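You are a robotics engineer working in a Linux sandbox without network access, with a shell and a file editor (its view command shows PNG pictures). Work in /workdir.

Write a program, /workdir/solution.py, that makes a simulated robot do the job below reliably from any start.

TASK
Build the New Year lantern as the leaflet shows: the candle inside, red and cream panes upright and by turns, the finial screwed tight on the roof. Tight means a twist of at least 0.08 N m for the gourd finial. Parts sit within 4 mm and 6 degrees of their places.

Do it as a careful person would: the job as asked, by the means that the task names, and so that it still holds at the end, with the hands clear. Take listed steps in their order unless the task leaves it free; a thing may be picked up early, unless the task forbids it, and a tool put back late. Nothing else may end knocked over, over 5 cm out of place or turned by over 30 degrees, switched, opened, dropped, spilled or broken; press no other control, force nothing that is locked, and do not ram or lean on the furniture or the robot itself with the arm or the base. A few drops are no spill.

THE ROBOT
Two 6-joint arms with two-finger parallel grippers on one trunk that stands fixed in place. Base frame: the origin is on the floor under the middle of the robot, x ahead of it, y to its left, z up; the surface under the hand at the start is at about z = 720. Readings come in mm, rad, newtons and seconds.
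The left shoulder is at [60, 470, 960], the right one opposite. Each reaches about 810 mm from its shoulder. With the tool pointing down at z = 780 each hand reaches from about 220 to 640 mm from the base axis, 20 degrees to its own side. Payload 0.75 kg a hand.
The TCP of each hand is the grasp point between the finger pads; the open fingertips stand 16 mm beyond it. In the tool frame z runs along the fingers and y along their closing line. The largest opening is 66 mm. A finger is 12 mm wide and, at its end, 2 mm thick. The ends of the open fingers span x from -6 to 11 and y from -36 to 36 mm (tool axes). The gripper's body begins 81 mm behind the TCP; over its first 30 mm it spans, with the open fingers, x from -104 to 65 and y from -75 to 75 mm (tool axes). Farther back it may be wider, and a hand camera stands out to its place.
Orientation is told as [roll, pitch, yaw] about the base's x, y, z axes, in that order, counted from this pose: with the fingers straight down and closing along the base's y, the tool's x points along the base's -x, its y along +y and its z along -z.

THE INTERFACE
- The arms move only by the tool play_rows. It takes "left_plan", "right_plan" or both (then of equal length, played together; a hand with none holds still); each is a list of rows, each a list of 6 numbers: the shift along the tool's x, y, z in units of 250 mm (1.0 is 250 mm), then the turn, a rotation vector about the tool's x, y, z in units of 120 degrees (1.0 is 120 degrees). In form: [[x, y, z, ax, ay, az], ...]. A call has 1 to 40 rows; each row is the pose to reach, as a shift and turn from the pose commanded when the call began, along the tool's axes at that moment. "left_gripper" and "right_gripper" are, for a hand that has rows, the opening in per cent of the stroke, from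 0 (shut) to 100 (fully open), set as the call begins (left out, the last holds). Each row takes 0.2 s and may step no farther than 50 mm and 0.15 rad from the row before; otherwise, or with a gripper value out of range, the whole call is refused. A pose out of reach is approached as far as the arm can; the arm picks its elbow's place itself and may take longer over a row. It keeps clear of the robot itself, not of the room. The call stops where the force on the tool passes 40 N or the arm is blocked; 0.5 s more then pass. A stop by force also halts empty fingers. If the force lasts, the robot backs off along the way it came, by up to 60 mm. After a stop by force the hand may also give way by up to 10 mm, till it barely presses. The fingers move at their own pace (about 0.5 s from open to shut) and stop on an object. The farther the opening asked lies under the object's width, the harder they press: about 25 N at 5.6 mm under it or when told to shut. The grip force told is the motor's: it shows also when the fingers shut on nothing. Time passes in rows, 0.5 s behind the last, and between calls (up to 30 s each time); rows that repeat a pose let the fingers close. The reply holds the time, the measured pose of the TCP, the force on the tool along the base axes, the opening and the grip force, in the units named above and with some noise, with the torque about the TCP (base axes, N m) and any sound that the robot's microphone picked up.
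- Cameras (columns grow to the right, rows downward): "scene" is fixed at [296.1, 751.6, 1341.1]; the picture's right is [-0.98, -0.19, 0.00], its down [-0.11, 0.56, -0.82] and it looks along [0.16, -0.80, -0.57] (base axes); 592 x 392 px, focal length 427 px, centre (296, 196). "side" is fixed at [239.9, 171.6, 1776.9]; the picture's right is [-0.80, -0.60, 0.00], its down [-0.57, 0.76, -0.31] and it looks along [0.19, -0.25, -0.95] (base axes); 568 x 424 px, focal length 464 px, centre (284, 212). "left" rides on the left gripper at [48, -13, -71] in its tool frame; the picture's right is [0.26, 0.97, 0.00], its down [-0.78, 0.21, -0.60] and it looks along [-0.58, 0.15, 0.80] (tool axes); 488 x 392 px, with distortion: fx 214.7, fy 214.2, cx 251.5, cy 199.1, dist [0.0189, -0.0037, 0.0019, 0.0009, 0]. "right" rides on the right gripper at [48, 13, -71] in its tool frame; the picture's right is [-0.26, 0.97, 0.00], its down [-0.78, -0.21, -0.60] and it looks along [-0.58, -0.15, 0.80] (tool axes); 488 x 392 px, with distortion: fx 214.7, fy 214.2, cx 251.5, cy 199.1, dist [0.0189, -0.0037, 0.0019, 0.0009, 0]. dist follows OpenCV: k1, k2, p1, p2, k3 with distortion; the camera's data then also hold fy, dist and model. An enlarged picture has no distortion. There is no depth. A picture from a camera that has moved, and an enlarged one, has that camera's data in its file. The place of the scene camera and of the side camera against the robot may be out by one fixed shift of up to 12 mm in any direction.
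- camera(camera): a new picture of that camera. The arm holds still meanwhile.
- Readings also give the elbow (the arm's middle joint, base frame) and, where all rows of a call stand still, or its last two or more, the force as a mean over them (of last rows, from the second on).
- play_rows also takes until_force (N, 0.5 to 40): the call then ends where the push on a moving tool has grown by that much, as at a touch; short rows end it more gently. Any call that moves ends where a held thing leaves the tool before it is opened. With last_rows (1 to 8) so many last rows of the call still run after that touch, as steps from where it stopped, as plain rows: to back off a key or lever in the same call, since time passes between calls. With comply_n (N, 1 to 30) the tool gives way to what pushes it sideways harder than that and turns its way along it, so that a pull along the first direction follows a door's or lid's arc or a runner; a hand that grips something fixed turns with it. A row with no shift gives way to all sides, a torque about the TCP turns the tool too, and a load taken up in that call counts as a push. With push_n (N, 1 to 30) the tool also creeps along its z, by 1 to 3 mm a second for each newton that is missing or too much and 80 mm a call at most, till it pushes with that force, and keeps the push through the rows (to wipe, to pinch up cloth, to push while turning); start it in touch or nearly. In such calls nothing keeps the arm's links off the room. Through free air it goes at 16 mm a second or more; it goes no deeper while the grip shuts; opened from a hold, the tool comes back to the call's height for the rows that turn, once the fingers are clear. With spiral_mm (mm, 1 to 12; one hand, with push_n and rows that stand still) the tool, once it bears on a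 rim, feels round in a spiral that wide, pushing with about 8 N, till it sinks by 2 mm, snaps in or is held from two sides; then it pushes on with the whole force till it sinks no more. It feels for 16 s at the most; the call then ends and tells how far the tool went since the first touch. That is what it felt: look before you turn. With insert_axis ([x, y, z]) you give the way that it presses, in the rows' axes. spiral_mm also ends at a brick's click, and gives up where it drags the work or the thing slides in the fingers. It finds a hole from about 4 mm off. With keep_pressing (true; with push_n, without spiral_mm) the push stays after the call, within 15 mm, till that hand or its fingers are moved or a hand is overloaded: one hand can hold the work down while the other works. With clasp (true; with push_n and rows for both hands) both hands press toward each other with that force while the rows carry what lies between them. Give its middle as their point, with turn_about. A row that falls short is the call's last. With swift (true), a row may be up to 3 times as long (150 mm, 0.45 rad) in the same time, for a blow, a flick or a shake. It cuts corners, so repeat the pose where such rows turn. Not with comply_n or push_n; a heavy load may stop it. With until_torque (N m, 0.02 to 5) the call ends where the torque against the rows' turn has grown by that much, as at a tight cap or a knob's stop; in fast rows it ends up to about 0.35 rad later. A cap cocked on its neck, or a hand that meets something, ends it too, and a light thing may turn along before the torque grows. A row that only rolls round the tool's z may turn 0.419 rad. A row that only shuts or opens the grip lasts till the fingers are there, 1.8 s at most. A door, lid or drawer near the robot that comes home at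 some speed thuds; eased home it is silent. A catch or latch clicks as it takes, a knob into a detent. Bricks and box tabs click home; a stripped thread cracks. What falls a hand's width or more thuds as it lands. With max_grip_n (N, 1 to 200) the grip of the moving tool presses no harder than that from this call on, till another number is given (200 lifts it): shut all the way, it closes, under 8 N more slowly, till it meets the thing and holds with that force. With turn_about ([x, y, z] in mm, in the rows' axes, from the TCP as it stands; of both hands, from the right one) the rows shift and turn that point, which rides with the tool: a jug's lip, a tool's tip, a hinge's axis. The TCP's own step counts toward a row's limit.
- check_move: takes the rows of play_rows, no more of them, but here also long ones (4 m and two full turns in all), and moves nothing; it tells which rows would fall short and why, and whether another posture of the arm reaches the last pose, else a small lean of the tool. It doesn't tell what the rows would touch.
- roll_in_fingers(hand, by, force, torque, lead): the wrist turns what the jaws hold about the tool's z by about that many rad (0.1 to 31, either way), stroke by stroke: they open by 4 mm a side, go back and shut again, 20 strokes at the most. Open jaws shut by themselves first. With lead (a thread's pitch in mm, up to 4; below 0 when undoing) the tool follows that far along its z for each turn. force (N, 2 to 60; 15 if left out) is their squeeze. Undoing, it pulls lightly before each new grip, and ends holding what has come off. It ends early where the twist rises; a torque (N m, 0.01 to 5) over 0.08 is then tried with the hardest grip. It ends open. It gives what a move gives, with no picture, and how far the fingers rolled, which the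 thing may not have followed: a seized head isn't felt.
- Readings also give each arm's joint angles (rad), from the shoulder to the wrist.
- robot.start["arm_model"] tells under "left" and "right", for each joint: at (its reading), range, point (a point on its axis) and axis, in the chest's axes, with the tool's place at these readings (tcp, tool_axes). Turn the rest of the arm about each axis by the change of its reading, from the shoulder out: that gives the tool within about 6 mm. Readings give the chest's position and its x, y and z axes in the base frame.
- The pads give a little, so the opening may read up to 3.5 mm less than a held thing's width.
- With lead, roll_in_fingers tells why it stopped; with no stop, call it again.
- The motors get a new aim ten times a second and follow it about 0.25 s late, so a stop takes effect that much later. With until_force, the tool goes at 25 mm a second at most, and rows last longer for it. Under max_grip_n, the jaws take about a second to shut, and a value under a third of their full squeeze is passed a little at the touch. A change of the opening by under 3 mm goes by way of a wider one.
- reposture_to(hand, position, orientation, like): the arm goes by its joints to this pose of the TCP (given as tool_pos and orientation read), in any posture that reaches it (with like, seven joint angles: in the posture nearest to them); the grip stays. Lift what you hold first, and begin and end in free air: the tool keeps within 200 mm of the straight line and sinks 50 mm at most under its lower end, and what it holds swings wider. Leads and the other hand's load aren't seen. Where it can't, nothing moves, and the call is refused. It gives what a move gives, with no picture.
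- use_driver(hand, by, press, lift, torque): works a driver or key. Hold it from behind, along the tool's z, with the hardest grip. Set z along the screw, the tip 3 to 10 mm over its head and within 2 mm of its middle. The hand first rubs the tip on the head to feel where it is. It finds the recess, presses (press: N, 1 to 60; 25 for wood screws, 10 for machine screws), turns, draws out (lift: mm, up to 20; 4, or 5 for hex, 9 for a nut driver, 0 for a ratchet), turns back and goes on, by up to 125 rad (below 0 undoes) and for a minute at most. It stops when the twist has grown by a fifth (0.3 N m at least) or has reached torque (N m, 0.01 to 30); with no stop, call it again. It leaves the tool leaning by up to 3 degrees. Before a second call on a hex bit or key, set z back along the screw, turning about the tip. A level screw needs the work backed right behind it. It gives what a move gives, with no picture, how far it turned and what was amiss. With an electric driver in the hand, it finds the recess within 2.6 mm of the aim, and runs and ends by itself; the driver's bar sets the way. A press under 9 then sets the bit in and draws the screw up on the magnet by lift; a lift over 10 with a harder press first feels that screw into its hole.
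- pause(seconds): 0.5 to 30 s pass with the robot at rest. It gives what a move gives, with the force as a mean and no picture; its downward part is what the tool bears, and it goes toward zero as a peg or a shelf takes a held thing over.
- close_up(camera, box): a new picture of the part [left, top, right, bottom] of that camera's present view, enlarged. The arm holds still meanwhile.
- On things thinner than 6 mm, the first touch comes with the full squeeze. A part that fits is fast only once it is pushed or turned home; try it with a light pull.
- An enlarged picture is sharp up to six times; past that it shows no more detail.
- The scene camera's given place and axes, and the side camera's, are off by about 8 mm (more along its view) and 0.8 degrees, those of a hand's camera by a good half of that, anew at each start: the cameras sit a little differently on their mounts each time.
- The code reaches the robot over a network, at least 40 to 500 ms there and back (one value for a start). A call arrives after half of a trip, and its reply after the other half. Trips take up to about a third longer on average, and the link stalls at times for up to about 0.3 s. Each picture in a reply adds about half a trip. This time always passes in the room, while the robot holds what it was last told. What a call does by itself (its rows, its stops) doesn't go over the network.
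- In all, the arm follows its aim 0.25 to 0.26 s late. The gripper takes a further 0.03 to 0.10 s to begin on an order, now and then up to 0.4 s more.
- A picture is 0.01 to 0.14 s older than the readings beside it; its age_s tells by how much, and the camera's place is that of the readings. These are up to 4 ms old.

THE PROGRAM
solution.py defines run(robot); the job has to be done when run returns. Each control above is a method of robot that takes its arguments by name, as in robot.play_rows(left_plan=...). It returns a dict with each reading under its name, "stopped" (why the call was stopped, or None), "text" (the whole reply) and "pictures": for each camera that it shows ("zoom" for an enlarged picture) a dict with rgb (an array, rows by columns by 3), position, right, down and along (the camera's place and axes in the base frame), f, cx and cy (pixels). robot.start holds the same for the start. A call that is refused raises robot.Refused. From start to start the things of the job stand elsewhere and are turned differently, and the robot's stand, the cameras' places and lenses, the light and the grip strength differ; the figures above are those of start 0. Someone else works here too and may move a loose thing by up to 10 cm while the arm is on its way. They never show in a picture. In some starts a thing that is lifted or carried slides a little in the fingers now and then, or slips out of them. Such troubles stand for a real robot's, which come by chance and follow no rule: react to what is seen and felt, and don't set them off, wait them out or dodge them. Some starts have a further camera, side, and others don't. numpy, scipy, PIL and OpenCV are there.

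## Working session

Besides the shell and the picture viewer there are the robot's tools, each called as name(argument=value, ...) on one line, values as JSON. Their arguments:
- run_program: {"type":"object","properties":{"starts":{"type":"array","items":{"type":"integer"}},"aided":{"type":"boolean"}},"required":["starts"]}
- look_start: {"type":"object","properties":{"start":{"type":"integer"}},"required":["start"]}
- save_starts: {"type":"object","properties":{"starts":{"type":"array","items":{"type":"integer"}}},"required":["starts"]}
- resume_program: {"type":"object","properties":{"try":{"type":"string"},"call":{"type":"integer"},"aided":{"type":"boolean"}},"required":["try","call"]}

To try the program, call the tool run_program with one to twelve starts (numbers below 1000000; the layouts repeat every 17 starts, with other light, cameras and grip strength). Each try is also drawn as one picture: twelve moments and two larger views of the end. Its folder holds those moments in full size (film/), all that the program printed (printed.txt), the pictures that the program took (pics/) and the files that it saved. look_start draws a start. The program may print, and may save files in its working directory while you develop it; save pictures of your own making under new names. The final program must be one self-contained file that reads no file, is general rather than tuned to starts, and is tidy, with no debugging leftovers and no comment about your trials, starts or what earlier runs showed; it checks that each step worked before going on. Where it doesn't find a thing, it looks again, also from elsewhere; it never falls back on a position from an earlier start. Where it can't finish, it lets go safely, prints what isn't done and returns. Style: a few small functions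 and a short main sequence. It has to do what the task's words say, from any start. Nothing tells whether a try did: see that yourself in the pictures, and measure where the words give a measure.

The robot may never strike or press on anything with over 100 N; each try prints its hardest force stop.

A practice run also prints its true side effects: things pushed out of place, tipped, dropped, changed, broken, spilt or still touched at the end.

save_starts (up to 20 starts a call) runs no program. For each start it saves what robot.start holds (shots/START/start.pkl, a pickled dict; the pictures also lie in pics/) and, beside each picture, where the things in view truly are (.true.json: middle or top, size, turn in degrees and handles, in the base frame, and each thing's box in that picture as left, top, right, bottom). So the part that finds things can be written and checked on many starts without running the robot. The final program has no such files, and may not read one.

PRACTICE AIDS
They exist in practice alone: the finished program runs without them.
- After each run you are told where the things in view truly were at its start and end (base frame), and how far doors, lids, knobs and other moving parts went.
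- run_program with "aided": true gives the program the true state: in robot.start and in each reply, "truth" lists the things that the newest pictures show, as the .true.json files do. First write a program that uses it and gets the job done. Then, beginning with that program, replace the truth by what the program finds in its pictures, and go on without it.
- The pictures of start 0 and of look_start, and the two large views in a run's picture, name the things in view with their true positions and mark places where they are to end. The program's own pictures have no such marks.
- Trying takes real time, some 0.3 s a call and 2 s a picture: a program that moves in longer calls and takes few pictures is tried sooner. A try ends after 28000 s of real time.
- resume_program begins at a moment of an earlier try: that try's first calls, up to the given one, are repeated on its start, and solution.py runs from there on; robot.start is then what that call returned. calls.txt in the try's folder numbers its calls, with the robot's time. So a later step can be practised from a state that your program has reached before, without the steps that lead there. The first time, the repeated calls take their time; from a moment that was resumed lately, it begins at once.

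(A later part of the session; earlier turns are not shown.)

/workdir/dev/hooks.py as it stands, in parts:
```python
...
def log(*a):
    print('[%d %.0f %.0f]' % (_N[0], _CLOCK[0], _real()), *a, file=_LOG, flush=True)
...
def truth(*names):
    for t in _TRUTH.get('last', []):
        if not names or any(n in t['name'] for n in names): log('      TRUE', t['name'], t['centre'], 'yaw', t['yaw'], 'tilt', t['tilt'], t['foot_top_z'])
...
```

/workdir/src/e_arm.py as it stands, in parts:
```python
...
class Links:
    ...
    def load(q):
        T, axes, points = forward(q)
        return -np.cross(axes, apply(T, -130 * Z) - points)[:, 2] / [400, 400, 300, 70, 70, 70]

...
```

run_program(starts=[0,10,12,15,16,1,2,4,6,9,11,13], aided=true)

```text
start 0: the program ran to its end; ended at 1128 s after 653 calls; force stops 0; side effects: none; picture: runs/023_start0/film.png
truly, at the start (base frame, mm): lantern base middle [535.0, -50.0, 739.0], turned -90.0 degrees; lantern post middle [450.0, 365.0, 798.0], turned -90.0 degrees; lantern post middle [450.0, 325.0, 798.0], turned -90.0 degrees; lantern post middle [450.0, 285.0, 798.0], turned -90.0 degrees; lantern post middle [450.0, 245.0, 798.0], turned -90.0 degrees; lantern post middle [450.0, 205.0, 798.0], turned -90.0 degrees; lantern post middle [450.0, 165.0, 798.0], turned -90.0 degrees; lantern crown middle [605.0, 295.0, 742.0], turned -90.0 degrees; battery candle middle [520.0, 170.0, 761.0], turned -90.0 degrees; red lantern pane middle [442.0, -283.0, 787.0], turned -90.0 degrees; cream lantern pane middle [442.0, -447.0, 787.0], turned -90.0 degrees; red lantern pane middle [442.0, -365.0, 787.0], turned -90.0 degrees; cream lantern pane middle [495.0, -283.0, 787.0], turned -90.0 degrees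; red lantern pane middle [501.0, -447.0, 787.0], turned -90.0 degrees; cream lantern pane middle [495.0, -365.0, 787.0], turned -90.0 degrees; lantern roof middle [616.0, -365.0, 765.0], turned -90.0 degrees
truly, at the end (base frame, mm): lantern base middle [291.0, -78.0, 739.0], turned -31.0 degrees; lantern post middle [292.0, -8.0, 813.0], turned -170.0 degrees; lantern post middle [231.0, -43.0, 813.0], turned 132.0 degrees; lantern post middle [352.0, -44.0, 813.0], turned 165.0 degrees; lantern post middle [230.0, -113.0, 813.0], turned 165.0 degrees; lantern post middle [352.0, -114.0, 813.0], turned 131.0 degrees; lantern post middle [291.0, -148.0, 813.0], turned 164.0 degrees; lantern crown middle [291.0, -78.0, 877.0], turned -151.0 degrees; battery candle middle [292.0, -78.0, 776.0], turned -59.0 degrees; red lantern pane middle [348.0, -79.0, 802.0], turned -91.0 degrees; cream lantern pane middle [320.0, -132.0, 802.0], turned 29.0 degrees; red lantern pane middle [259.0, -22.0, 802.0], turned -151.0 degrees; cream lantern pane middle [323.0, -26.0, 802.0], turned 149.0 degrees; red lantern pane middle [257.0, -134.0, 802.0], turned 149.0 degrees; cream lantern pane middle [226.0, -76.0, 802.0], turned -91.0 degrees; lantern roof middle [291.0, -78.0, 918.0], turned -31.0 degrees
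The lantern is built.

start 10: the program ran to its end; ended at 1023 s after 556 calls; force stops 0; side effects: none; picture: runs/023_start10/film.png
truly, at the start (base frame, mm): lantern base middle [535.0, 50.0, 739.0], turned -90.0 degrees; lantern post middle [450.0, 465.0, 798.0], turned -90.0 degrees; lantern post middle [450.0, 425.0, 798.0], turned -90.0 degrees; lantern post middle [450.0, 385.0, 798.0], turned -90.0 degrees; lantern post middle [450.0, 345.0, 798.0], turned -90.0 degrees; lantern post middle [450.0, 305.0, 798.0], turned -90.0 degrees; lantern post middle [450.0, 265.0, 798.0], turned -90.0 degrees; lantern crown middle [605.0, 395.0, 742.0], turned -90.0 degrees; battery candle middle [520.0, 270.0, 761.0], turned -90.0 degrees; red lantern pane middle [442.0, -183.0, 787.0], turned -90.0 degrees; cream lantern pane middle [442.0, -347.0, 787.0], turned -90.0 degrees; red lantern pane middle [442.0, -265.0, 787.0], turned -90.0 degrees; cream lantern pane middle [495.0, -183.0, 787.0], turned -90.0 degrees; red lantern pane middle [495.0, -347.0, 787.0], turned -90.0 degrees; cream lantern pane middle [495.0, -265.0, 787.0], turned -90.0 degrees; lantern roof middle [643.0, -300.0, 765.0], turned 90.0 degrees
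truly, at the end (base frame, mm): lantern base middle [302.0, -52.0, 739.0], turned -104.0 degrees; lantern post middle [247.0, -4.0, 813.0], turned -119.0 degrees; lantern post middle [322.0, 13.0, 813.0], turned -150.0 degrees; lantern post middle [233.0, -72.0, 813.0], turned 152.0 degrees; lantern post middle [369.0, -33.0, 813.0], turned -179.0 degrees; lantern post middle [285.0, -119.0, 813.0], turned -179.0 degrees; lantern post middle [352.0, -103.0, 813.0], turned -178.0 degrees; lantern crown middle [296.0, -50.0, 886.0], turned -98.0 degrees; battery candle middle [302.0, -52.0, 776.0], turned 0.0 degrees; red lantern pane middle [341.0, -11.0, 802.0], turned -44.0 degrees; cream lantern pane middle [360.0, -67.0, 802.0], turned -104.0 degrees; red lantern pane middle [243.0, -37.0, 802.0], turned -104.0 degrees; cream lantern pane middle [285.0, 7.0, 802.0], turned -164.0 degrees; red lantern pane middle [319.0, -113.0, 802.0], turned -164.0 degrees; cream lantern pane middle [261.0, -93.0, 802.0], turned -44.0 degrees; lantern roof middle [292.0, -54.0, 926.0], turned 142.0 degrees
put_finial: the roof is not where it should be
put_finial: the roof is not where it should be
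Not done: put_finial

start 12: the program ran to its end; ended at 970 s after 560 calls; force stops 0; side effects: none; picture: runs/023_start12/film.png
truly, at the start (base frame, mm): lantern base middle [535.0, -50.0, 739.0], turned -90.0 degrees; lantern post middle [450.0, 365.0, 798.0], turned -90.0 degrees; lantern post middle [450.0, 325.0, 798.0], turned -90.0 degrees; lantern post middle [450.0, 285.0, 798.0], turned -90.0 degrees; lantern post middle [450.0, 245.0, 798.0], turned -90.0 degrees; lantern post middle [450.0, 205.0, 798.0], turned -90.0 degrees; lantern post middle [450.0, 165.0, 798.0], turned -90.0 degrees; lantern crown middle [605.0, 295.0, 742.0], turned -90.0 degrees; battery candle middle [520.0, 170.0, 761.0], turned -90.0 degrees; red lantern pane middle [442.0, -283.0, 787.0], turned -90.0 degrees; cream lantern pane middle [442.0, -447.0, 787.0], turned -90.0 degrees; red lantern pane middle [442.0, -365.0, 787.0], turned -90.0 degrees; cream lantern pane middle [495.0, -283.0, 787.0], turned -90.0 degrees; red lantern pane middle [501.0, -447.0, 787.0], turned -90.0 degrees; cream lantern pane middle [495.0, -365.0, 787.0], turned -90.0 degrees; lantern roof middle [616.0, -365.0, 765.0], turned -90.0 degrees
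truly, at the end (base frame, mm): lantern base middle [293.0, -47.0, 739.0], turned 1.0 degrees; lantern post middle [257.0, 13.0, 813.0], turned -137.0 degrees; lantern post middle [223.0, -48.0, 813.0], turned 136.0 degrees; lantern post middle [327.0, 14.0, 813.0], turned 167.0 degrees; lantern post middle [259.0, -108.0, 813.0], turned 167.0 degrees; lantern post middle [363.0, -45.0, 813.0], turned 166.0 degrees; lantern post middle [329.0, -107.0, 813.0], turned 168.0 degrees; lantern crown middle [293.0, -47.0, 877.0], turned -119.0 degrees; battery candle middle [293.0, -47.0, 776.0], turned -45.0 degrees; red lantern pane middle [345.0, -17.0, 802.0], turned -59.0 degrees; cream lantern pane middle [343.0, -74.0, 802.0], turned -119.0 degrees; red lantern pane middle [244.0, -19.0, 802.0], turned -119.0 degrees; cream lantern pane middle [292.0, 14.0, 802.0], turned 1.0 degrees; red lantern pane middle [294.0, -107.0, 802.0], turned -179.0 degrees; cream lantern pane middle [241.0, -78.0, 802.0], turned -60.0 degrees; lantern roof middle [293.0, -47.0, 918.0], turned -58.0 degrees
fetch_finial: no free way for the left arm
The lantern is built.

start 15: the program ran to its end; ended at 1016 s after 582 calls; force stops 0; side effects: none; picture: runs/023_start15/film.png
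truly, at the start (base frame, mm): lantern base middle [535.0, -50.0, 739.0], turned -90.0 degrees; lantern post middle [450.0, 365.0, 798.0], turned -90.0 degrees; lantern post middle [450.0, 325.0, 798.0], turned -90.0 degrees; lantern post middle [450.0, 285.0, 798.0], turned -90.0 degrees; lantern post middle [450.0, 245.0, 798.0], turned -90.0 degrees; lantern post middle [450.0, 205.0, 798.0], turned -90.0 degrees; lantern post middle [450.0, 165.0, 798.0], turned -90.0 degrees; lantern crown middle [689.0, 323.0, 740.0], turned 115.0 degrees; battery candle middle [520.0, 170.0, 761.0], turned -90.0 degrees; red lantern pane middle [442.0, -283.0, 787.0], turned -90.0 degrees; cream lantern pane middle [442.0, -447.0, 787.0], turned -90.0 degrees; red lantern pane middle [442.0, -365.0, 787.0], turned -90.0 degrees; cream lantern pane middle [495.0, -283.0, 787.0], turned -90.0 degrees; red lantern pane middle [501.0, -447.0, 787.0], turned -90.0 degrees; cream lantern pane middle [495.0, -365.0, 787.0], turned -90.0 degrees; lantern roof middle [616.0, -365.0, 765.0], turned -90.0 degrees
truly, at the end (base frame, mm): lantern base middle [296.0, -76.0, 739.0], turned -30.0 degrees; lantern post middle [296.0, -6.0, 813.0], turned -108.0 degrees; lantern post middle [235.0, -41.0, 813.0], turned 164.0 degrees; lantern post middle [357.0, -42.0, 813.0], turned 161.0 degrees; lantern post middle [235.0, -110.0, 813.0], turned 137.0 degrees; lantern post middle [356.0, -112.0, 813.0], turned 104.0 degrees; lantern post middle [295.0, -146.0, 813.0], turned 165.0 degrees; lantern crown middle [296.0, -76.0, 877.0], turned 30.0 degrees; battery candle middle [296.0, -77.0, 776.0], turned -29.0 degrees; red lantern pane middle [357.0, -77.0, 802.0], turned -91.0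 degrees; cream lantern pane middle [235.0, -75.0, 802.0], turned -90.0 degrees; red lantern pane middle [267.0, -26.0, 802.0], turned -150.0 degrees; cream lantern pane middle [325.0, -26.0, 802.0], turned 150.0 degrees; red lantern pane middle [264.0, -128.0, 802.0], turned -31.0 degrees; cream lantern pane middle [326.0, -129.0, 802.0], turned -150.0 degrees; lantern roof middle [296.0, -76.0, 918.0], turned -30.0 degrees
The lantern is built.

start 16: the program ran to its end; ended at 1070 s after 591 calls; force stops 0; side effects: none; picture: runs/023_start16/film.png
truly, at the start (base frame, mm): lantern base middle [343.0, -11.0, 739.0], turned 163.0 degrees; lantern post middle [450.0, 465.0, 798.0], turned -90.0 degrees; lantern post middle [450.0, 425.0, 798.0], turned -90.0 degrees; lantern post middle [450.0, 385.0, 798.0], turned -90.0 degrees; lantern post middle [450.0, 345.0, 798.0], turned -90.0 degrees; lantern post middle [450.0, 305.0, 798.0], turned -90.0 degrees; lantern post middle [450.0, 265.0, 798.0], turned -90.0 degrees; lantern crown middle [605.0, 395.0, 742.0], turned -90.0 degrees; battery candle middle [520.0, 270.0, 761.0], turned -90.0 degrees; red lantern pane middle [442.0, -183.0, 787.0], turned -90.0 degrees; cream lantern pane middle [442.0, -347.0, 787.0], turned -90.0 degrees; red lantern pane middle [442.0, -265.0, 787.0], turned -90.0 degrees; cream lantern pane middle [495.0, -183.0, 787.0], turned -90.0 degrees; red lantern pane middle [495.0, -347.0, 787.0], turned -90.0 degrees; cream lantern pane middle [495.0, -265.0, 787.0], turned -90.0 degrees; lantern roof middle [627.0, -307.0, 765.0], turned -166.0 degrees
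truly, at the end (base frame, mm): lantern base middle [292.0, -70.0, 739.0], turned 166.0 degrees; lantern post middle [273.0, -4.0, 813.0], turned -149.0 degrees; lantern post middle [224.0, -53.0, 813.0], turned 150.0 degrees; lantern post middle [341.0, -20.0, 813.0], turned -150.0 degrees; lantern post middle [243.0, -121.0, 813.0], turned 150.0 degrees; lantern post middle [359.0, -88.0, 813.0], turned 153.0 degrees; lantern post middle [311.0, -137.0, 813.0], turned 150.0 degrees; lantern crown middle [292.0, -70.0, 877.0], turned -134.0 degrees; battery candle middle [292.0, -71.0, 776.0], turned -30.0 degrees; red lantern pane middle [306.0, -13.0, 802.0], turned 166.0 degrees; cream lantern pane middle [250.0, -31.0, 802.0], turned -134.0 degrees; red lantern pane middle [335.0, -113.0, 802.0], turned -134.0 degrees; cream lantern pane middle [350.0, -55.0, 802.0], turned -74.0 degrees; red lantern pane middle [235.0, -85.0, 802.0], turned -74.0 degrees; cream lantern pane middle [276.0, -129.0, 802.0], turned 166.0 degrees; lantern roof middle [292.0, -71.0, 918.0], turned -135.0 degrees
fetch_finial: no free way for the left arm
The lantern is built.

start 1: the program ran to its end; ended at 895 s after 546 calls; force stops 0; side effects: none; picture: runs/023_start1/film.png
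truly, at the start (base frame, mm): lantern base middle [535.0, 50.0, 739.0], turned -90.0 degrees; lantern post middle [450.0, 465.0, 798.0], turned -90.0 degrees; lantern post middle [450.0, 425.0, 798.0], turned -90.0 degrees; lantern post middle [450.0, 385.0, 798.0], turned -90.0 degrees; lantern post middle [450.0, 345.0, 798.0], turned -90.0 degrees; lantern post middle [450.0, 305.0, 798.0], turned -90.0 degrees; lantern post middle [450.0, 265.0, 798.0], turned -90.0 degrees; lantern crown middle [605.0, 395.0, 742.0], turned -90.0 degrees; battery candle middle [520.0, 270.0, 761.0], turned -90.0 degrees; red lantern pane middle [442.0, -183.0, 787.0], turned -90.0 degrees; cream lantern pane middle [442.0, -347.0, 787.0], turned -90.0 degrees; red lantern pane middle [442.0, -265.0, 787.0], turned -90.0 degrees; cream lantern pane middle [495.0, -183.0, 787.0], turned -90.0 degrees; red lantern pane middle [495.0, -347.0, 787.0], turned -90.0 degrees; cream lantern pane middle [495.0, -265.0, 787.0], turned -90.0 degrees; lantern roof middle [642.0, -331.0, 765.0], turned 167.0 degrees
truly, at the end (base frame, mm): lantern base middle [302.0, -56.0, 739.0], turned -105.0 degrees; lantern post middle [249.0, -7.0, 813.0], turned 180.0 degrees; lantern post middle [324.0, 11.0, 813.0], turned -175.0 degrees; lantern post middle [233.0, -75.0, 813.0], turned 136.0 degrees; lantern post middle [370.0, -38.0, 813.0], turned 150.0 degrees; lantern post middle [285.0, -122.0, 813.0], turned 171.0 degrees; lantern post middle [352.0, -107.0, 813.0], turned -180.0 degrees; lantern crown middle [297.0, -52.0, 886.0], turned -99.0 degrees; battery candle middle [302.0, -56.0, 776.0], turned 0.0 degrees; red lantern pane middle [348.0, -10.0, 802.0], turned -45.0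 degrees; cream lantern pane middle [361.0, -73.0, 802.0], turned -105.0 degrees; red lantern pane middle [244.0, -40.0, 802.0], turned -105.0 degrees; cream lantern pane middle [287.0, 3.0, 802.0], turned -165.0 degrees; red lantern pane middle [318.0, -119.0, 802.0], turned -165.0 degrees; cream lantern pane middle [260.0, -98.0, 802.0], turned -45.0 degrees; lantern roof middle [293.0, -56.0, 926.0], turned -159.0 degrees
put_finial: the roof is not where it should be
put_finial: the roof is not where it should be
Not done: put_finial

start 2: the program ran to its end; ended at 1292 s after 613 calls; force stops 0; side effects: none; picture: runs/023_start2/film.png
truly, at the start (base frame, mm): lantern base middle [535.0, 0.0, 739.0], turned -90.0 degrees; lantern post middle [450.0, 415.0, 798.0], turned -90.0 degrees; lantern post middle [450.0, 375.0, 798.0], turned -90.0 degrees; lantern post middle [450.0, 335.0, 798.0], turned -90.0 degrees; lantern post middle [450.0, 295.0, 798.0], turned -90.0 degrees; lantern post middle [450.0, 255.0, 798.0], turned -90.0 degrees; lantern post middle [450.0, 215.0, 798.0], turned -90.0 degrees; lantern crown middle [605.0, 345.0, 742.0], turned -90.0 degrees; battery candle middle [520.0, 220.0, 761.0], turned -90.0 degrees; red lantern pane middle [442.0, -233.0, 787.0], turned -90.0 degrees; cream lantern pane middle [442.0, -397.0, 787.0], turned -90.0 degrees; red lantern pane middle [442.0, -315.0, 787.0], turned -90.0 degrees; cream lantern pane middle [495.0, -233.0, 787.0], turned -90.0 degrees; red lantern pane middle [495.0, -397.0, 787.0], turned -90.0 degrees; cream lantern pane middle [495.0, -315.0, 787.0], turned -90.0 degrees; lantern roof middle [626.0, -337.0, 765.0], turned -87.0 degrees
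truly, at the end (base frame, mm): lantern base middle [290.0, -75.0, 739.0], turned -29.0 degrees; lantern post middle [289.0, -5.0, 813.0], turned -104.0 degrees; lantern post middle [229.0, -40.0, 813.0], turned 166.0 degrees; lantern post middle [350.0, -40.0, 813.0], turned 165.0 degrees; lantern post middle [230.0, -111.0, 813.0], turned 169.0 degrees; lantern post middle [351.0, -110.0, 813.0], turned 166.0 degrees; lantern post middle [291.0, -145.0, 813.0], turned 136.0 degrees; lantern crown middle [290.0, -75.0, 877.0], turned -149.0 degrees; battery candle middle [291.0, -75.0, 776.0], turned -29.0 degrees; red lantern pane middle [351.0, -76.0, 802.0], turned -90.0 degrees; cream lantern pane middle [321.0, -128.0, 802.0], turned -150.0 degrees; red lantern pane middle [261.0, -27.0, 802.0], turned -149.0 degrees; cream lantern pane middle [321.0, -23.0, 802.0], turned -30.0 degrees; red lantern pane middle [262.0, -124.0, 802.0], turned -29.0 degrees; cream lantern pane middle [233.0, -74.0, 802.0], turned -89.0 degrees; lantern roof middle [290.0, -75.0, 918.0], turned -30.0 degrees
FIND AGAIN base0 50
The lantern is built.

start 4: the program ran to its end; ended at 1007 s after 558 calls; force stops 0; side effects: none; picture: runs/023_start4/film.png
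truly, at the start (base frame, mm): lantern base middle [535.0, 50.0, 739.0], turned -90.0 degrees; lantern post middle [450.0, 465.0, 798.0], turned -90.0 degrees; lantern post middle [450.0, 425.0, 798.0], turned -90.0 degrees; lantern post middle [450.0, 385.0, 798.0], turned -90.0 degrees; lantern post middle [450.0, 345.0, 798.0], turned -90.0 degrees; lantern post middle [450.0, 305.0, 798.0], turned -90.0 degrees; lantern post middle [450.0, 265.0, 798.0], turned -90.0 degrees; lantern crown middle [710.0, 403.0, 739.0], turned -161.0 degrees; battery candle middle [520.0, 270.0, 761.0], turned -90.0 degrees; red lantern pane middle [442.0, -183.0, 787.0], turned -90.0 degrees; cream lantern pane middle [442.0, -347.0, 787.0], turned -90.0 degrees; red lantern pane middle [442.0, -265.0, 787.0], turned -90.0 degrees; cream lantern pane middle [495.0, -183.0, 787.0], turned -90.0 degrees; red lantern pane middle [495.0, -347.0, 787.0], turned -90.0 degrees; cream lantern pane middle [495.0, -265.0, 787.0], turned -90.0 degrees; lantern roof middle [642.0, -327.0, 765.0], turned 16.0 degrees
truly, at the end (base frame, mm): lantern base middle [295.0, -70.0, 739.0], turned -119.0 degrees; lantern post middle [260.0, -9.0, 813.0], turned 170.0 degrees; lantern post middle [329.0, -9.0, 813.0], turned 163.0 degrees; lantern post middle [225.0, -70.0, 813.0], turned 166.0 degrees; lantern post middle [365.0, -69.0, 813.0], turned 165.0 degrees; lantern post middle [260.0, -130.0, 813.0], turned 167.0 degrees; lantern post middle [331.0, -129.0, 813.0], turned 165.0 degrees; lantern crown middle [295.0, -69.0, 877.0], turned 120.0 degrees; battery candle middle [295.0, -70.0, 776.0], turned -15.0 degrees; red lantern pane middle [344.0, -41.0, 802.0], turned -59.0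 degrees; cream lantern pane middle [344.0, -98.0, 802.0], turned -119.0 degrees; red lantern pane middle [242.0, -40.0, 802.0], turned -120.0 degrees; cream lantern pane middle [294.0, -9.0, 802.0], turned -180.0 degrees; red lantern pane middle [295.0, -131.0, 802.0], turned -179.0 degrees; cream lantern pane middle [243.0, -100.0, 802.0], turned -60.0 degrees; lantern roof middle [295.0, -69.0, 918.0], turned 60.0 degrees
The lantern is built.

start 6: the program ran to its end; ended at 1119 s after 584 calls; force stops 0; side effects: none; picture: runs/023_start6/film.png
truly, at the start (base frame, mm): lantern base middle [535.0, -50.0, 739.0], turned -90.0 degrees; lantern post middle [450.0, 365.0, 798.0], turned -90.0 degrees; lantern post middle [450.0, 325.0, 798.0], turned -90.0 degrees; lantern post middle [450.0, 285.0, 798.0], turned -90.0 degrees; lantern post middle [450.0, 245.0, 798.0], turned -90.0 degrees; lantern post middle [450.0, 205.0, 798.0], turned -90.0 degrees; lantern post middle [450.0, 165.0, 798.0], turned -90.0 degrees; lantern crown middle [674.0, 359.0, 739.0], turned -101.0 degrees; battery candle middle [520.0, 170.0, 761.0], turned -90.0 degrees; red lantern pane middle [442.0, -283.0, 787.0], turned -90.0 degrees; cream lantern pane middle [442.0, -447.0, 787.0], turned -90.0 degrees; red lantern pane middle [442.0, -365.0, 787.0], turned -90.0 degrees; cream lantern pane middle [495.0, -283.0, 787.0], turned -90.0 degrees; red lantern pane middle [501.0, -447.0, 787.0], turned -90.0 degrees; cream lantern pane middle [495.0, -365.0, 787.0], turned -90.0 degrees; lantern roof middle [616.0, -365.0, 765.0], turned -90.0 degrees
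truly, at the end (base frame, mm): lantern base middle [290.0, -70.0, 739.0], turned -30.0 degrees; lantern post middle [290.0, -1.0, 813.0], turned -133.0 degrees; lantern post middle [230.0, -35.0, 813.0], turned 107.0 degrees; lantern post middle [351.0, -35.0, 813.0], turned 167.0 degrees; lantern post middle [230.0, -105.0, 813.0], turned 166.0 degrees; lantern post middle [351.0, -105.0, 813.0], turned 166.0 degrees; lantern post middle [291.0, -140.0, 813.0], turned 142.0 degrees; lantern crown middle [290.0, -70.0, 877.0], turned 150.0 degrees; battery candle middle [291.0, -71.0, 776.0], turned -59.0 degrees; red lantern pane middle [262.0, -22.0, 802.0], turned -150.0 degrees; cream lantern pane middle [229.0, -70.0, 802.0], turned -90.0 degrees; red lantern pane middle [351.0, -70.0, 802.0], turned -90.0 degrees; cream lantern pane middle [321.0, -18.0, 802.0], turned -30.0 degrees; red lantern pane middle [262.0, -121.0, 802.0], turned -30.0 degrees; cream lantern pane middle [320.0, -123.0, 802.0], turned -150.0 degrees; lantern roof middle [290.0, -70.0, 918.0], turned -31.0 degrees
FIND AGAIN base0 50
fetch_finial: no free way for the left arm
The lantern is built.

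start 9: the program ran to its end; ended at 1012 s after 583 calls; force stops 0; side effects: none; picture: runs/023_start9/film.png
truly, at the start (base frame, mm): lantern base middle [350.0, 5.0, 739.0], turned 100.0 degrees; lantern post middle [450.0, 415.0, 798.0], turned -90.0 degrees; lantern post middle [450.0, 375.0, 798.0], turned -90.0 degrees; lantern post middle [450.0, 335.0, 798.0], turned -90.0 degrees; lantern post middle [450.0, 295.0, 798.0], turned -90.0 degrees; lantern post middle [450.0, 255.0, 798.0], turned -90.0 degrees; lantern post middle [450.0, 215.0, 798.0], turned -90.0 degrees; lantern crown middle [605.0, 345.0, 742.0], turned -90.0 degrees; battery candle middle [520.0, 220.0, 761.0], turned -90.0 degrees; red lantern pane middle [442.0, -233.0, 787.0], turned -90.0 degrees; cream lantern pane middle [442.0, -397.0, 787.0], turned -90.0 degrees; red lantern pane middle [442.0, -315.0, 787.0], turned -90.0 degrees; cream lantern pane middle [495.0, -233.0, 787.0], turned -90.0 degrees; red lantern pane middle [501.0, -397.0, 787.0], turned -90.0 degrees; cream lantern pane middle [495.0, -315.0, 787.0], turned -90.0 degrees; lantern roof middle [616.0, -315.0, 765.0], turned -90.0 degrees
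truly, at the end (base frame, mm): lantern base middle [296.0, -78.0, 739.0], turned 46.0 degrees; lantern post middle [276.0, -10.0, 813.0], turned -118.0 degrees; lantern post middle [228.0, -61.0, 813.0], turned 152.0 degrees; lantern post middle [344.0, -27.0, 813.0], turned 152.0 degrees; lantern post middle [248.0, -129.0, 813.0], turned 151.0 degrees; lantern post middle [364.0, -94.0, 813.0], turned -177.0 degrees; lantern post middle [316.0, -145.0, 813.0], turned 148.0 degrees; lantern crown middle [296.0, -77.0, 877.0], turned -133.0 degrees; battery candle middle [296.0, -78.0, 776.0], turned -27.0 degrees; red lantern pane middle [355.0, -61.0, 802.0], turned -74.0 degrees; cream lantern pane middle [338.0, -116.0, 802.0], turned -134.0 degrees; red lantern pane middle [255.0, -39.0, 802.0], turned -134.0 degrees; cream lantern pane middle [310.0, -19.0, 802.0], turned 166.0 degrees; red lantern pane middle [284.0, -133.0, 802.0], turned 166.0 degrees; cream lantern pane middle [242.0, -93.0, 802.0], turned -74.0 degrees; lantern roof middle [296.0, -77.0, 918.0], turned -75.0 degrees
The lantern is built.

start 11: the program ran to its end; ended at 830 s after 421 calls; force stops 0; side effects: none; picture: runs/023_start11/film.png
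truly, at the start (base frame, mm): lantern base middle [535.0, -50.0, 739.0], turned -90.0 degrees; lantern post middle [450.0, 365.0, 798.0], turned -90.0 degrees; lantern post middle [450.0, 325.0, 798.0], turned -90.0 degrees; lantern post middle [450.0, 285.0, 798.0], turned -90.0 degrees; lantern post middle [450.0, 245.0, 798.0], turned -90.0 degrees; lantern post middle [450.0, 205.0, 798.0], turned -90.0 degrees; lantern post middle [450.0, 165.0, 798.0], turned -90.0 degrees; lantern crown middle [605.0, 295.0, 742.0], turned -90.0 degrees; battery candle middle [520.0, 170.0, 761.0], turned -90.0 degrees; red lantern pane middle [442.0, -283.0, 787.0], turned -90.0 degrees; cream lantern pane middle [442.0, -447.0, 787.0], turned -90.0 degrees; red lantern pane middle [442.0, -365.0, 787.0], turned -90.0 degrees; cream lantern pane middle [495.0, -283.0, 787.0], turned -90.0 degrees; red lantern pane middle [501.0, -447.0, 787.0], turned -90.0 degrees; cream lantern pane middle [495.0, -365.0, 787.0], turned -90.0 degrees; lantern roof middle [616.0, -365.0, 765.0], turned -90.0 degrees
truly, at the end (base frame, mm): lantern base middle [258.0, -45.0, 739.0], turned -33.0 degrees; lantern post middle [262.0, 25.0, 813.0], turned -165.0 degrees; lantern post middle [199.0, -6.0, 813.0], turned 132.0 degrees; lantern post middle [320.0, -13.0, 813.0], turned 163.0 degrees; lantern post middle [196.0, -76.0, 813.0], turned 162.0 degrees; lantern post middle [317.0, -83.0, 813.0], turned 162.0 degrees; lantern post middle [254.0, -114.0, 813.0], turned 131.0 degrees; lantern crown middle [605.0, 295.0, 742.0], turned -90.0 degrees; battery candle middle [411.0, -103.0, 739.0], turned -119.0 degrees; red lantern pane middle [252.0, 78.0, 745.0], turned 68.0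 degrees; cream lantern pane middle [442.0, -447.0, 787.0], turned -90.0 degrees; red lantern pane middle [230.0, 9.0, 802.0], turned -153.0 degrees; cream lantern pane middle [291.0, 6.0, 802.0], turned 147.0 degrees; red lantern pane middle [225.0, -95.0, 802.0], turned -33.0 degrees; cream lantern pane middle [495.0, -365.0, 787.0], turned -90.0 degrees; lantern roof middle [616.0, -365.0, 765.0], turned -90.0 degrees
put_panes: the base is not where it should be
put_panes: the cream pane is out of reach
Not done: put_panes, put_crown, put_roof, fetch_finial, put_finial

start 13: the program ran to its end; ended at 1083 s after 546 calls; force stops 0; side effects: none; picture: runs/023_start13/film.png
truly, at the start (base frame, mm): lantern base middle [535.0, 0.0, 739.0], turned -90.0 degrees; lantern post middle [450.0, 415.0, 798.0], turned -90.0 degrees; lantern post middle [450.0, 375.0, 798.0], turned -90.0 degrees; lantern post middle [450.0, 335.0, 798.0], turned -90.0 degrees; lantern post middle [450.0, 295.0, 798.0], turned -90.0 degrees; lantern post middle [450.0, 255.0, 798.0], turned -90.0 degrees; lantern post middle [450.0, 215.0, 798.0], turned -90.0 degrees; lantern crown middle [605.0, 345.0, 742.0], turned -90.0 degrees; battery candle middle [520.0, 220.0, 761.0], turned -90.0 degrees; red lantern pane middle [442.0, -233.0, 787.0], turned -90.0 degrees; cream lantern pane middle [442.0, -397.0, 787.0], turned -90.0 degrees; red lantern pane middle [442.0, -315.0, 787.0], turned -90.0 degrees; cream lantern pane middle [495.0, -233.0, 787.0], turned -90.0 degrees; red lantern pane middle [495.0, -397.0, 787.0], turned -90.0 degrees; cream lantern pane middle [495.0, -315.0, 787.0], turned -90.0 degrees; lantern roof middle [641.0, -328.0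, 765.0], turned -172.0 degrees
truly, at the end (base frame, mm): lantern base middle [273.0, -83.0, 739.0], turned 2.0 degrees; lantern post middle [236.0, -23.0, 813.0], turned -103.0 degrees; lantern post middle [306.0, -21.0, 813.0], turned 168.0 degrees; lantern post middle [203.0, -84.0, 813.0], turned 137.0 degrees; lantern post middle [343.0, -81.0, 813.0], turned 173.0 degrees; lantern post middle [239.0, -144.0, 813.0], turned 139.0 degrees; lantern post middle [309.0, -142.0, 813.0], turned 166.0 degrees; lantern crown middle [273.0, -83.0, 877.0], turned -118.0 degrees; battery candle middle [272.0, -83.0, 776.0], turned -43.0 degrees; red lantern pane middle [321.0, -53.0, 802.0], turned -58.0 degrees; cream lantern pane middle [326.0, -112.0, 802.0], turned -119.0 degrees; red lantern pane middle [222.0, -54.0, 802.0], turned -118.0 degrees; cream lantern pane middle [271.0, -22.0, 802.0], turned -179.0 degrees; red lantern pane middle [274.0, -143.0, 802.0], turned -179.0 degrees; cream lantern pane middle [223.0, -112.0, 802.0], turned -58.0 degrees; lantern roof middle [274.0, -82.0, 918.0], turned -118.0 degrees
The lantern is built.
```

```bash
cd /workdir && cat > dev/basetrack.py <<'E'
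"""when did the base (or a fitted part) move?"""
import pickle,sys,numpy as np,re
for run in sys.argv[1:]:
    f=open(f'runs/{run}/truth.pkl','rb'); last=None
    L=open(f'runs/{run}/log.txt').read().split('\n')
    steps=[(int(l[1:].split()[0]),l.split()[-1]) for l in L if ' STEP ' in l]
    out=[]
    while True:
        try: n,c,t=pickle.load(f)
        except EOFError: break
        b=[x for x in t if 'base' in x['name']]
        if not b: continue
        v=np.r_[b[0]['centre'],b[0]['yaw'],b[0]['tilt']]
        st=[s for k,s in steps if k<n][-1]
        if last is not None and np.abs(v-last).max()>2 and st not in('draw_base_near',): out.append('%d %s %s'%(n,st,(v-last).astype(int).tolist()))
        if last is None or np.abs(v-last).max()>2 or st=='draw_base_near': last=v
    print(run,out)
E
python3 dev/basetrack.py $(ls runs | grep 023_); for s in 0 10 12 15 16 1 2 4 6 9 11 13; do echo "== $s"; grep "AUDIT" runs/023_start$s/log.txt | tail -1 | sed "s/('post'[^)]*), //g" | cut -c1-420; done
```

```text
023_start0 []
023_start1 ['339 put_panes [5, 15, 0, 14, 0]']
023_start10 ['347 put_panes [5, 15, 0, 14, 0]']
023_start11 ['256 put_panes [10, 36, 0, 28, 0]', '281 put_panes [-40, -9, 0, -31, 0]']
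023_start12 ['248 put_panes [0, 22, 0, 16, 0]']
023_start13 ['252 put_panes [-15, -10, 0, -13, 0]']
023_start15 []
023_start16 []
023_start2 []
023_start4 []
023_start6 []
023_start9 []
== 0
[653 1128 2023] AUDIT withdraw base [291.0, -78.0, 739.0] -31.0 [('crown', 0.0, 877.0, 0), ('battery candle', 1.0, 776.0, 0), ('red pane', 57.0, 802.0, 4), ('cream pane', 61.3, 802.0, 0), ('red pane', 64.5, 802.0, 4), ('cream pane', 61.1, 802.0, 0), ('red pane', 65.5, 802.0, 4), ('cream pane', 65.0, 802.0, 4), ('roof', 0.0, 918.0, 0)]
== 10
[556 1022 1826] AUDIT withdraw base [302.0, -52.0, 739.0] -104.0 [('crown', 6.3, 886.0, 8), ('battery candle', 0.0, 776.0, 0), ('red pane', 56.6, 802.0, 4), ('cream pane', 59.9, 802.0, 0), ('red pane', 60.9, 802.0, 0), ('cream pane', 61.4, 802.0, 0), ('red pane', 63.3, 802.0, 3), ('cream pane', 58.0, 802.0, 2), ('roof', 10.2, 926.0, 8)]
== 12
[560 970 1792] AUDIT withdraw base [293.0, -47.0, 739.0] 1.0 [('crown', 0.0, 877.0, 0), ('battery candle', 0.0, 776.0, 0), ('red pane', 60.0, 802.0, 0), ('cream pane', 56.8, 802.0, 4), ('red pane', 56.4, 802.0, 4), ('cream pane', 61.0, 802.0, 0), ('red pane', 60.0, 802.0, 0), ('cream pane', 60.5, 802.0, 0), ('roof', 0.0, 918.0, 0)]
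== 15
[582 1016 1892] AUDIT withdraw base [296.0, -76.0, 739.0] -30.0 [('crown', 0.0, 877.0, 0), ('battery candle', 1.0, 776.0, 0), ('red pane', 61.0, 802.0, 0), ('cream pane', 61.0, 802.0, 0), ('red pane', 57.8, 802.0, 3), ('cream pane', 57.8, 802.0, 2), ('red pane', 61.1, 802.0, 0), ('cream pane', 60.9, 802.0, 1), ('roof', 0.0, 918.0, 0)]
== 16
[591 1070 1907] AUDIT withdraw base [292.0, -70.0, 739.0] 166.0 [('crown', 0.0, 877.0, 0), ('battery candle', 1.0, 776.0, 0), ('red pane', 58.7, 802.0, 2), ('cream pane', 57.3, 802.0, 4), ('red pane', 60.8, 802.0, 0), ('cream pane', 59.9, 802.0, 0), ('red pane', 58.9, 802.0, 2), ('cream pane', 61.1, 802.0, 0), ('roof', 1.0, 918.0, 0)]
== 1
[546 895 1572] AUDIT withdraw base [302.0, -56.0, 739.0] -105.0 [('crown', 6.4, 886.0, 7), ('battery candle', 0.0, 776.0, 0), ('red pane', 65.1, 802.0, 4), ('cream pane', 61.4, 802.0, 0), ('red pane', 60.2, 802.0, 0), ('cream pane', 60.9, 802.0, 0), ('red pane', 65.0, 802.0, 4), ('cream pane', 59.4, 802.0, 1), ('roof', 9.0, 926.0, 7)]
== 2
[613 1292 2196] AUDIT withdraw base [290.0, -75.0, 739.0] -29.0 [('crown', 0.0, 877.0, 0), ('battery candle', 1.0, 776.0, 0), ('red pane', 61.0, 802.0, 0), ('cream pane', 61.4, 802.0, 0), ('red pane', 56.1, 802.0, 4), ('cream pane', 60.5, 802.0, 0), ('red pane', 56.4, 802.0, 4), ('cream pane', 57.0, 802.0, 3), ('roof', 0.0, 918.0, 0)]
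== 4
[558 1007 1877] AUDIT withdraw base [295.0, -70.0, 739.0] -119.0 [('crown', 1.0, 877.0, 0), ('battery candle', 0.0, 776.0, 0), ('red pane', 56.9, 802.0, 4), ('cream pane', 56.4, 802.0, 4), ('red pane', 60.9, 802.0, 0), ('cream pane', 61.0, 802.0, 0), ('red pane', 61.0, 802.0, 0), ('cream pane', 60.0, 802.0, 0), ('roof', 1.0, 918.0, 0)]
== 6
[584 1119 1922] AUDIT withdraw base [290.0, -70.0, 739.0] -30.0 [('crown', 0.0, 877.0, 0), ('battery candle', 1.4, 776.0, 0), ('red pane', 55.6, 802.0, 4), ('cream pane', 61.0, 802.0, 0), ('red pane', 61.0, 802.0, 0), ('cream pane', 60.5, 802.0, 0), ('red pane', 58.2, 802.0, 3), ('cream pane', 60.9, 802.0, 0), ('roof', 0.0, 918.0, 0)]
== 9
[583 1012 1896] AUDIT withdraw base [296.0, -78.0, 739.0] 46.0 [('crown', 1.0, 877.0, 0), ('battery candle', 0.0, 776.0, 0), ('red pane', 61.4, 802.0, 0), ('cream pane', 56.6, 802.0, 4), ('red pane', 56.6, 802.0, 4), ('cream pane', 60.6, 802.0, 0), ('red pane', 56.3, 802.0, 4), ('cream pane', 56.0, 802.0, 4), ('roof', 1.0, 918.0, 0)]
== 11
[421 829 1355] AUDIT withdraw base [258.0, -45.0, 739.0] -33.0 [('red pane', 60.8, 802.0, 0), ('cream pane', 60.7, 802.0, 1), ('red pane', 59.9, 802.0, 0)]
== 13
[546 1083 1883] AUDIT withdraw base [273.0, -83.0, 739.0] 2.0 [('crown', 0.0, 877.0, 0), ('battery candle', 1.0, 776.0, 0), ('red pane', 56.6, 802.0, 4), ('cream pane', 60.4, 802.0, 0), ('red pane', 58.7, 802.0, 2), ('cream pane', 61.0, 802.0, 0), ('red pane', 60.0, 802.0, 0), ('cream pane', 57.8, 802.0, 3), ('roof', 1.4, 918.0, 0)]
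```

```bash
cd /workdir && show(){ awk -v a=$2 -v b=$3 '{n=substr($1,2)+0} /^\[/ && n>=a && n<=b' runs/023_start$1/log.txt | grep -v "measure\|STATE" | cut -c1-200; }; echo 1; show 1 330 341; echo 11; show 11 248 257;  show 11 274 282; echo 12; show 12 241 249; echo 13; show 13 245 253
```

```text
1
[330 519 855]   travel r [ 485. -179.  885.] err [ 0.9 -1.2  0.8] [-0.1  0.2  0.3] q [ 0.55  0.73  1.2   0.12  1.03 -1.11] cpu 0.5
[332 521 858]      move r 8 by [  -3.   58.   53.   19. -115.  -38.] miss [-2.3  1.4 -6.9  0.2  5.1 -0.4]
[333 521 859]    steer r cream pane13 True before [ 0.  -1.6 -1.2] [ 0.  -0.   0.1] after [ 0.2 -1.6 -1.2] [ 0.1 -0.2 -0.1]
[334 523 860]      move r 2 by [ 4.  0.  4. -4. -2.  6.] miss [-2.9  0.1 -3.8  1.6  4.6 -4.5]
[335 523 861]    steer r cream pane13 True before [ 0.5 -1.  -1.1] [-0.1 -0.1 -0.1] after [ 0.6 -1.  -1.2] [-0.1 -0.1 -0.1]
[335 523 861]   steered True
[336 525 863]   grip r 0 width 4.0 force 33.6 moved [-0.2 -0.3 -0. ] [ 0.1 -0.1  0. ]
[337 527 867]      move r 8 by [  1. -63. -53. -13. 114.  25.] miss [-1.1  4.1 -6.7  1.   7.1  1. ]
[338 527 867]   lifted cream pane13 True pad in thing [  0.1   -0.58 106.81] lean 2.5
[339 534 879]   travel r [ 290.   -6. 1013.] err [-1.3 -1.1 -0.9] [-0.2 -0.   0.1] q [ 1.2   0.72  0.8  -0.25  1.52  1.16] cpu 0.2
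11
[248 498 745]   inspect red pane9 True [ 0.2 -0.3  0.2] [ 0.5  0.6 -0.1] hand [  0.01   0.56 148.04]
[248 498 745]   left True [ 0.2 -0.3  0.2] [ 0.5  0.6 -0.1] middle [ 0.77 -0.89  0.19]
[248 498 745] FITTED True red pane9 at [350.34 -72.13 801.67] in host [ -0.31 -60.79  20.2 ] off 0.4 lean 0.8
[248 498 745]       TRUE red lantern pane [349.0, -74.0, 802.0] yaw -90.0 tilt 1 [740.0, 864.0]
[248 498 745]       TRUE lantern base [288.0, -72.0, 739.0] yaw -30.0 tilt 0 [720.0, 758.0]
[248 498 745] FIT red pane8
[248 498 745] TAKE red pane8 at [ 447.85 -363.31  725.55] cost 0.73
[248 498 745]   plan r tilt 0 z 106 q [ 0.28  0.52  1.71 -0.01  0.87 -1.29] goal [258.47 -19.25 739.29] [ 1.15  0.8   1.18 -0.    1.17  0.63]
[249 506 752]   travel r [ 441. -361.  884.] err [ 0.2 -2.  -2.2] [ 0.4 -0.  -0. ] q [ 0.25  0.43  1.67  0.07  1.01 -1.24] cpu 0.3
[251 510 757]      move r 8 by [   0.   79.   59.    1. -143.    3.] miss [ 0.6  0.4 -0.2  1.3 -0.6 -3.7]
[252 510 759]    steer r red pane8 True before [-0.5 -0.   0.1] [ 0.  -0.1 -0.2] after [-0.4  0.2  0.2] [ 0.  -0.2 -0.3]
[252 510 759]   steered True
[253 512 762]   grip r 0 width 3.9 force 33.1 moved [ 0.4 -0.2 -0.1] [-0.   0.  -0.1]
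[254 515 767]      move r 8 by [ -0. -83. -52.   1. 134.  -2.] miss [ 2.6 -3.7  7.4 -0.8  0.5  3.6]
[255 515 769]   lifted red pane8 True pad in thing [  0.12   0.23 106.04] lean 2.8
[256 522 780]   travel r [ 261.  -17. 1011.] err [-0.9  1.  -0.6] [0.1 0.2 0. ] q [1.12 0.69 0.82 0.08 1.65 0.68] cpu 0.2
[274 556 843]      move r 8 by [  -2.   73.   62.   -0. -148.   -7.] miss [-1.4  0.2 -7.9  3.2  6.6 -2. ]
[275 556 844]    steer r red pane8 True before [-0.4 -1.7 -1.6] [ 0.  -0.1  0.1] after [-0.3 -1.5 -1.8] [ 0.  -0.3  0. ]
[276 558 846]      move r 2 by [ 3.  1.  6. -6. -5.  7.] miss [ 1.9 -0.7 -0.5 -2.9  0.   5.5]
[277 558 848]    steer r red pane8 True before [-0.4 -0.2 -0.4] [0.1 0.1 0.1] after [-0.5 -0.  -0.4] [ 0.2 -0.2  0. ]
[277 558 848]   steered True
[278 561 850]   grip r 0 width 3.9 force 32.8 moved [-0.2  0.1 -0.1] [ 0.1 -0.1 -0.1]
[279 564 853]      move r 8 by [ -0. -84. -52.   2. 136.  -3.] miss [ 2.3  0.5  2.3 -3.2  5.1  3.6]
[280 564 855]   lifted red pane8 True pad in thing [  0.06   0.6  106.41] lean 3.9
[281 571 865]   travel r [ 262.  -17. 1012.] err [0.2 0.5 0.7] [ 0.1  0.2 -0.2] q [1.12 0.69 0.82 0.08 1.65 0.67] cpu 0.2
12
[241 418 662]   travel r [ 436. -365.  884.] err [-0.  -0.9 -1.5] [ 0.2 -0.1  0.1] q [ 0.26  0.41  1.7   0.05  0.96 -1.3 ] cpu 0.3
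[243 421 666]      move r 8 by [   4.   83.   51.  -10. -135.   15.] miss [-0.3 -3.3  4.7 -0.2 -3.5 -2.5]
[244 421 667]    steer r red pane8 True before [ 0.3  0.6 -0.2] [ 0.1 -0.  -0.1] after [ 0.5  0.5 -0.3] [ 0.1 -0.  -0.2]
[244 421 667]   steered True
[245 423 669]   grip r 0 width 3.8 force 31.7 moved [-0.1 -0.1 -0.3] [-0.  -0.1 -0.1]
[246 426 673]      move r 8 by [ -0. -84. -52.   2. 136.  -3.] miss [ 0.5  0.1  2.8  2.1  0.9 -3. ]
[247 426 675]   lifted red pane8 True pad in thing [  0.11  -0.41 106.7 ] lean 2.2
[248 431 687]   travel r [ 251.  -26. 1013.] err [0.5 0.8 0. ] [ 0.1  0.3 -0.1] q [1.15 0.63 0.92 0.05 1.57 0.36] cpu 0.2
13
[245 478 737]   travel r [ 441. -314.  884.] err [-0.1  1.7  0.1] [ 0.   0.1 -0.1] q [ 0.37  0.48  1.6   0.07  1.04 -1.14] cpu 0.3
[247 482 742]      move r 8 by [  -0.   81.   41.   -6. -125.    9.] miss [-0.4 -1.2  1.1  1.8 -0.8 -6. ]
[248 482 744]    steer r red pane8 True before [-0.1  0.1 -0.2] [ 0.  -0.1 -0.3] after [-0.   0.3 -0.5] [ 0.  -0.1 -0.3]
[248 482 744]   steered True
[249 484 746]   grip r 0 width 4.0 force 20.1 moved [ 0.1 -0.2 -0.2] [-0.   0.  -0.1]
[250 487 751]      move r 8 by [ -1. -80. -50.   2. 130.  -3.] miss [-0.   2.1 -1.  -3.1  3.1 -0.7]
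[251 487 752]   lifted red pane8 True pad in thing [  0.19   0.3  105.52] lean 2.6
[252 493 761]   travel r [ 233.  -56. 1011.] err [ 0.4 -0.6 -0.9] [-0.1 -0.1  0.1] q [ 1.14  0.5   1.11  0.1   1.55 -0.11] cpu 0.2
```

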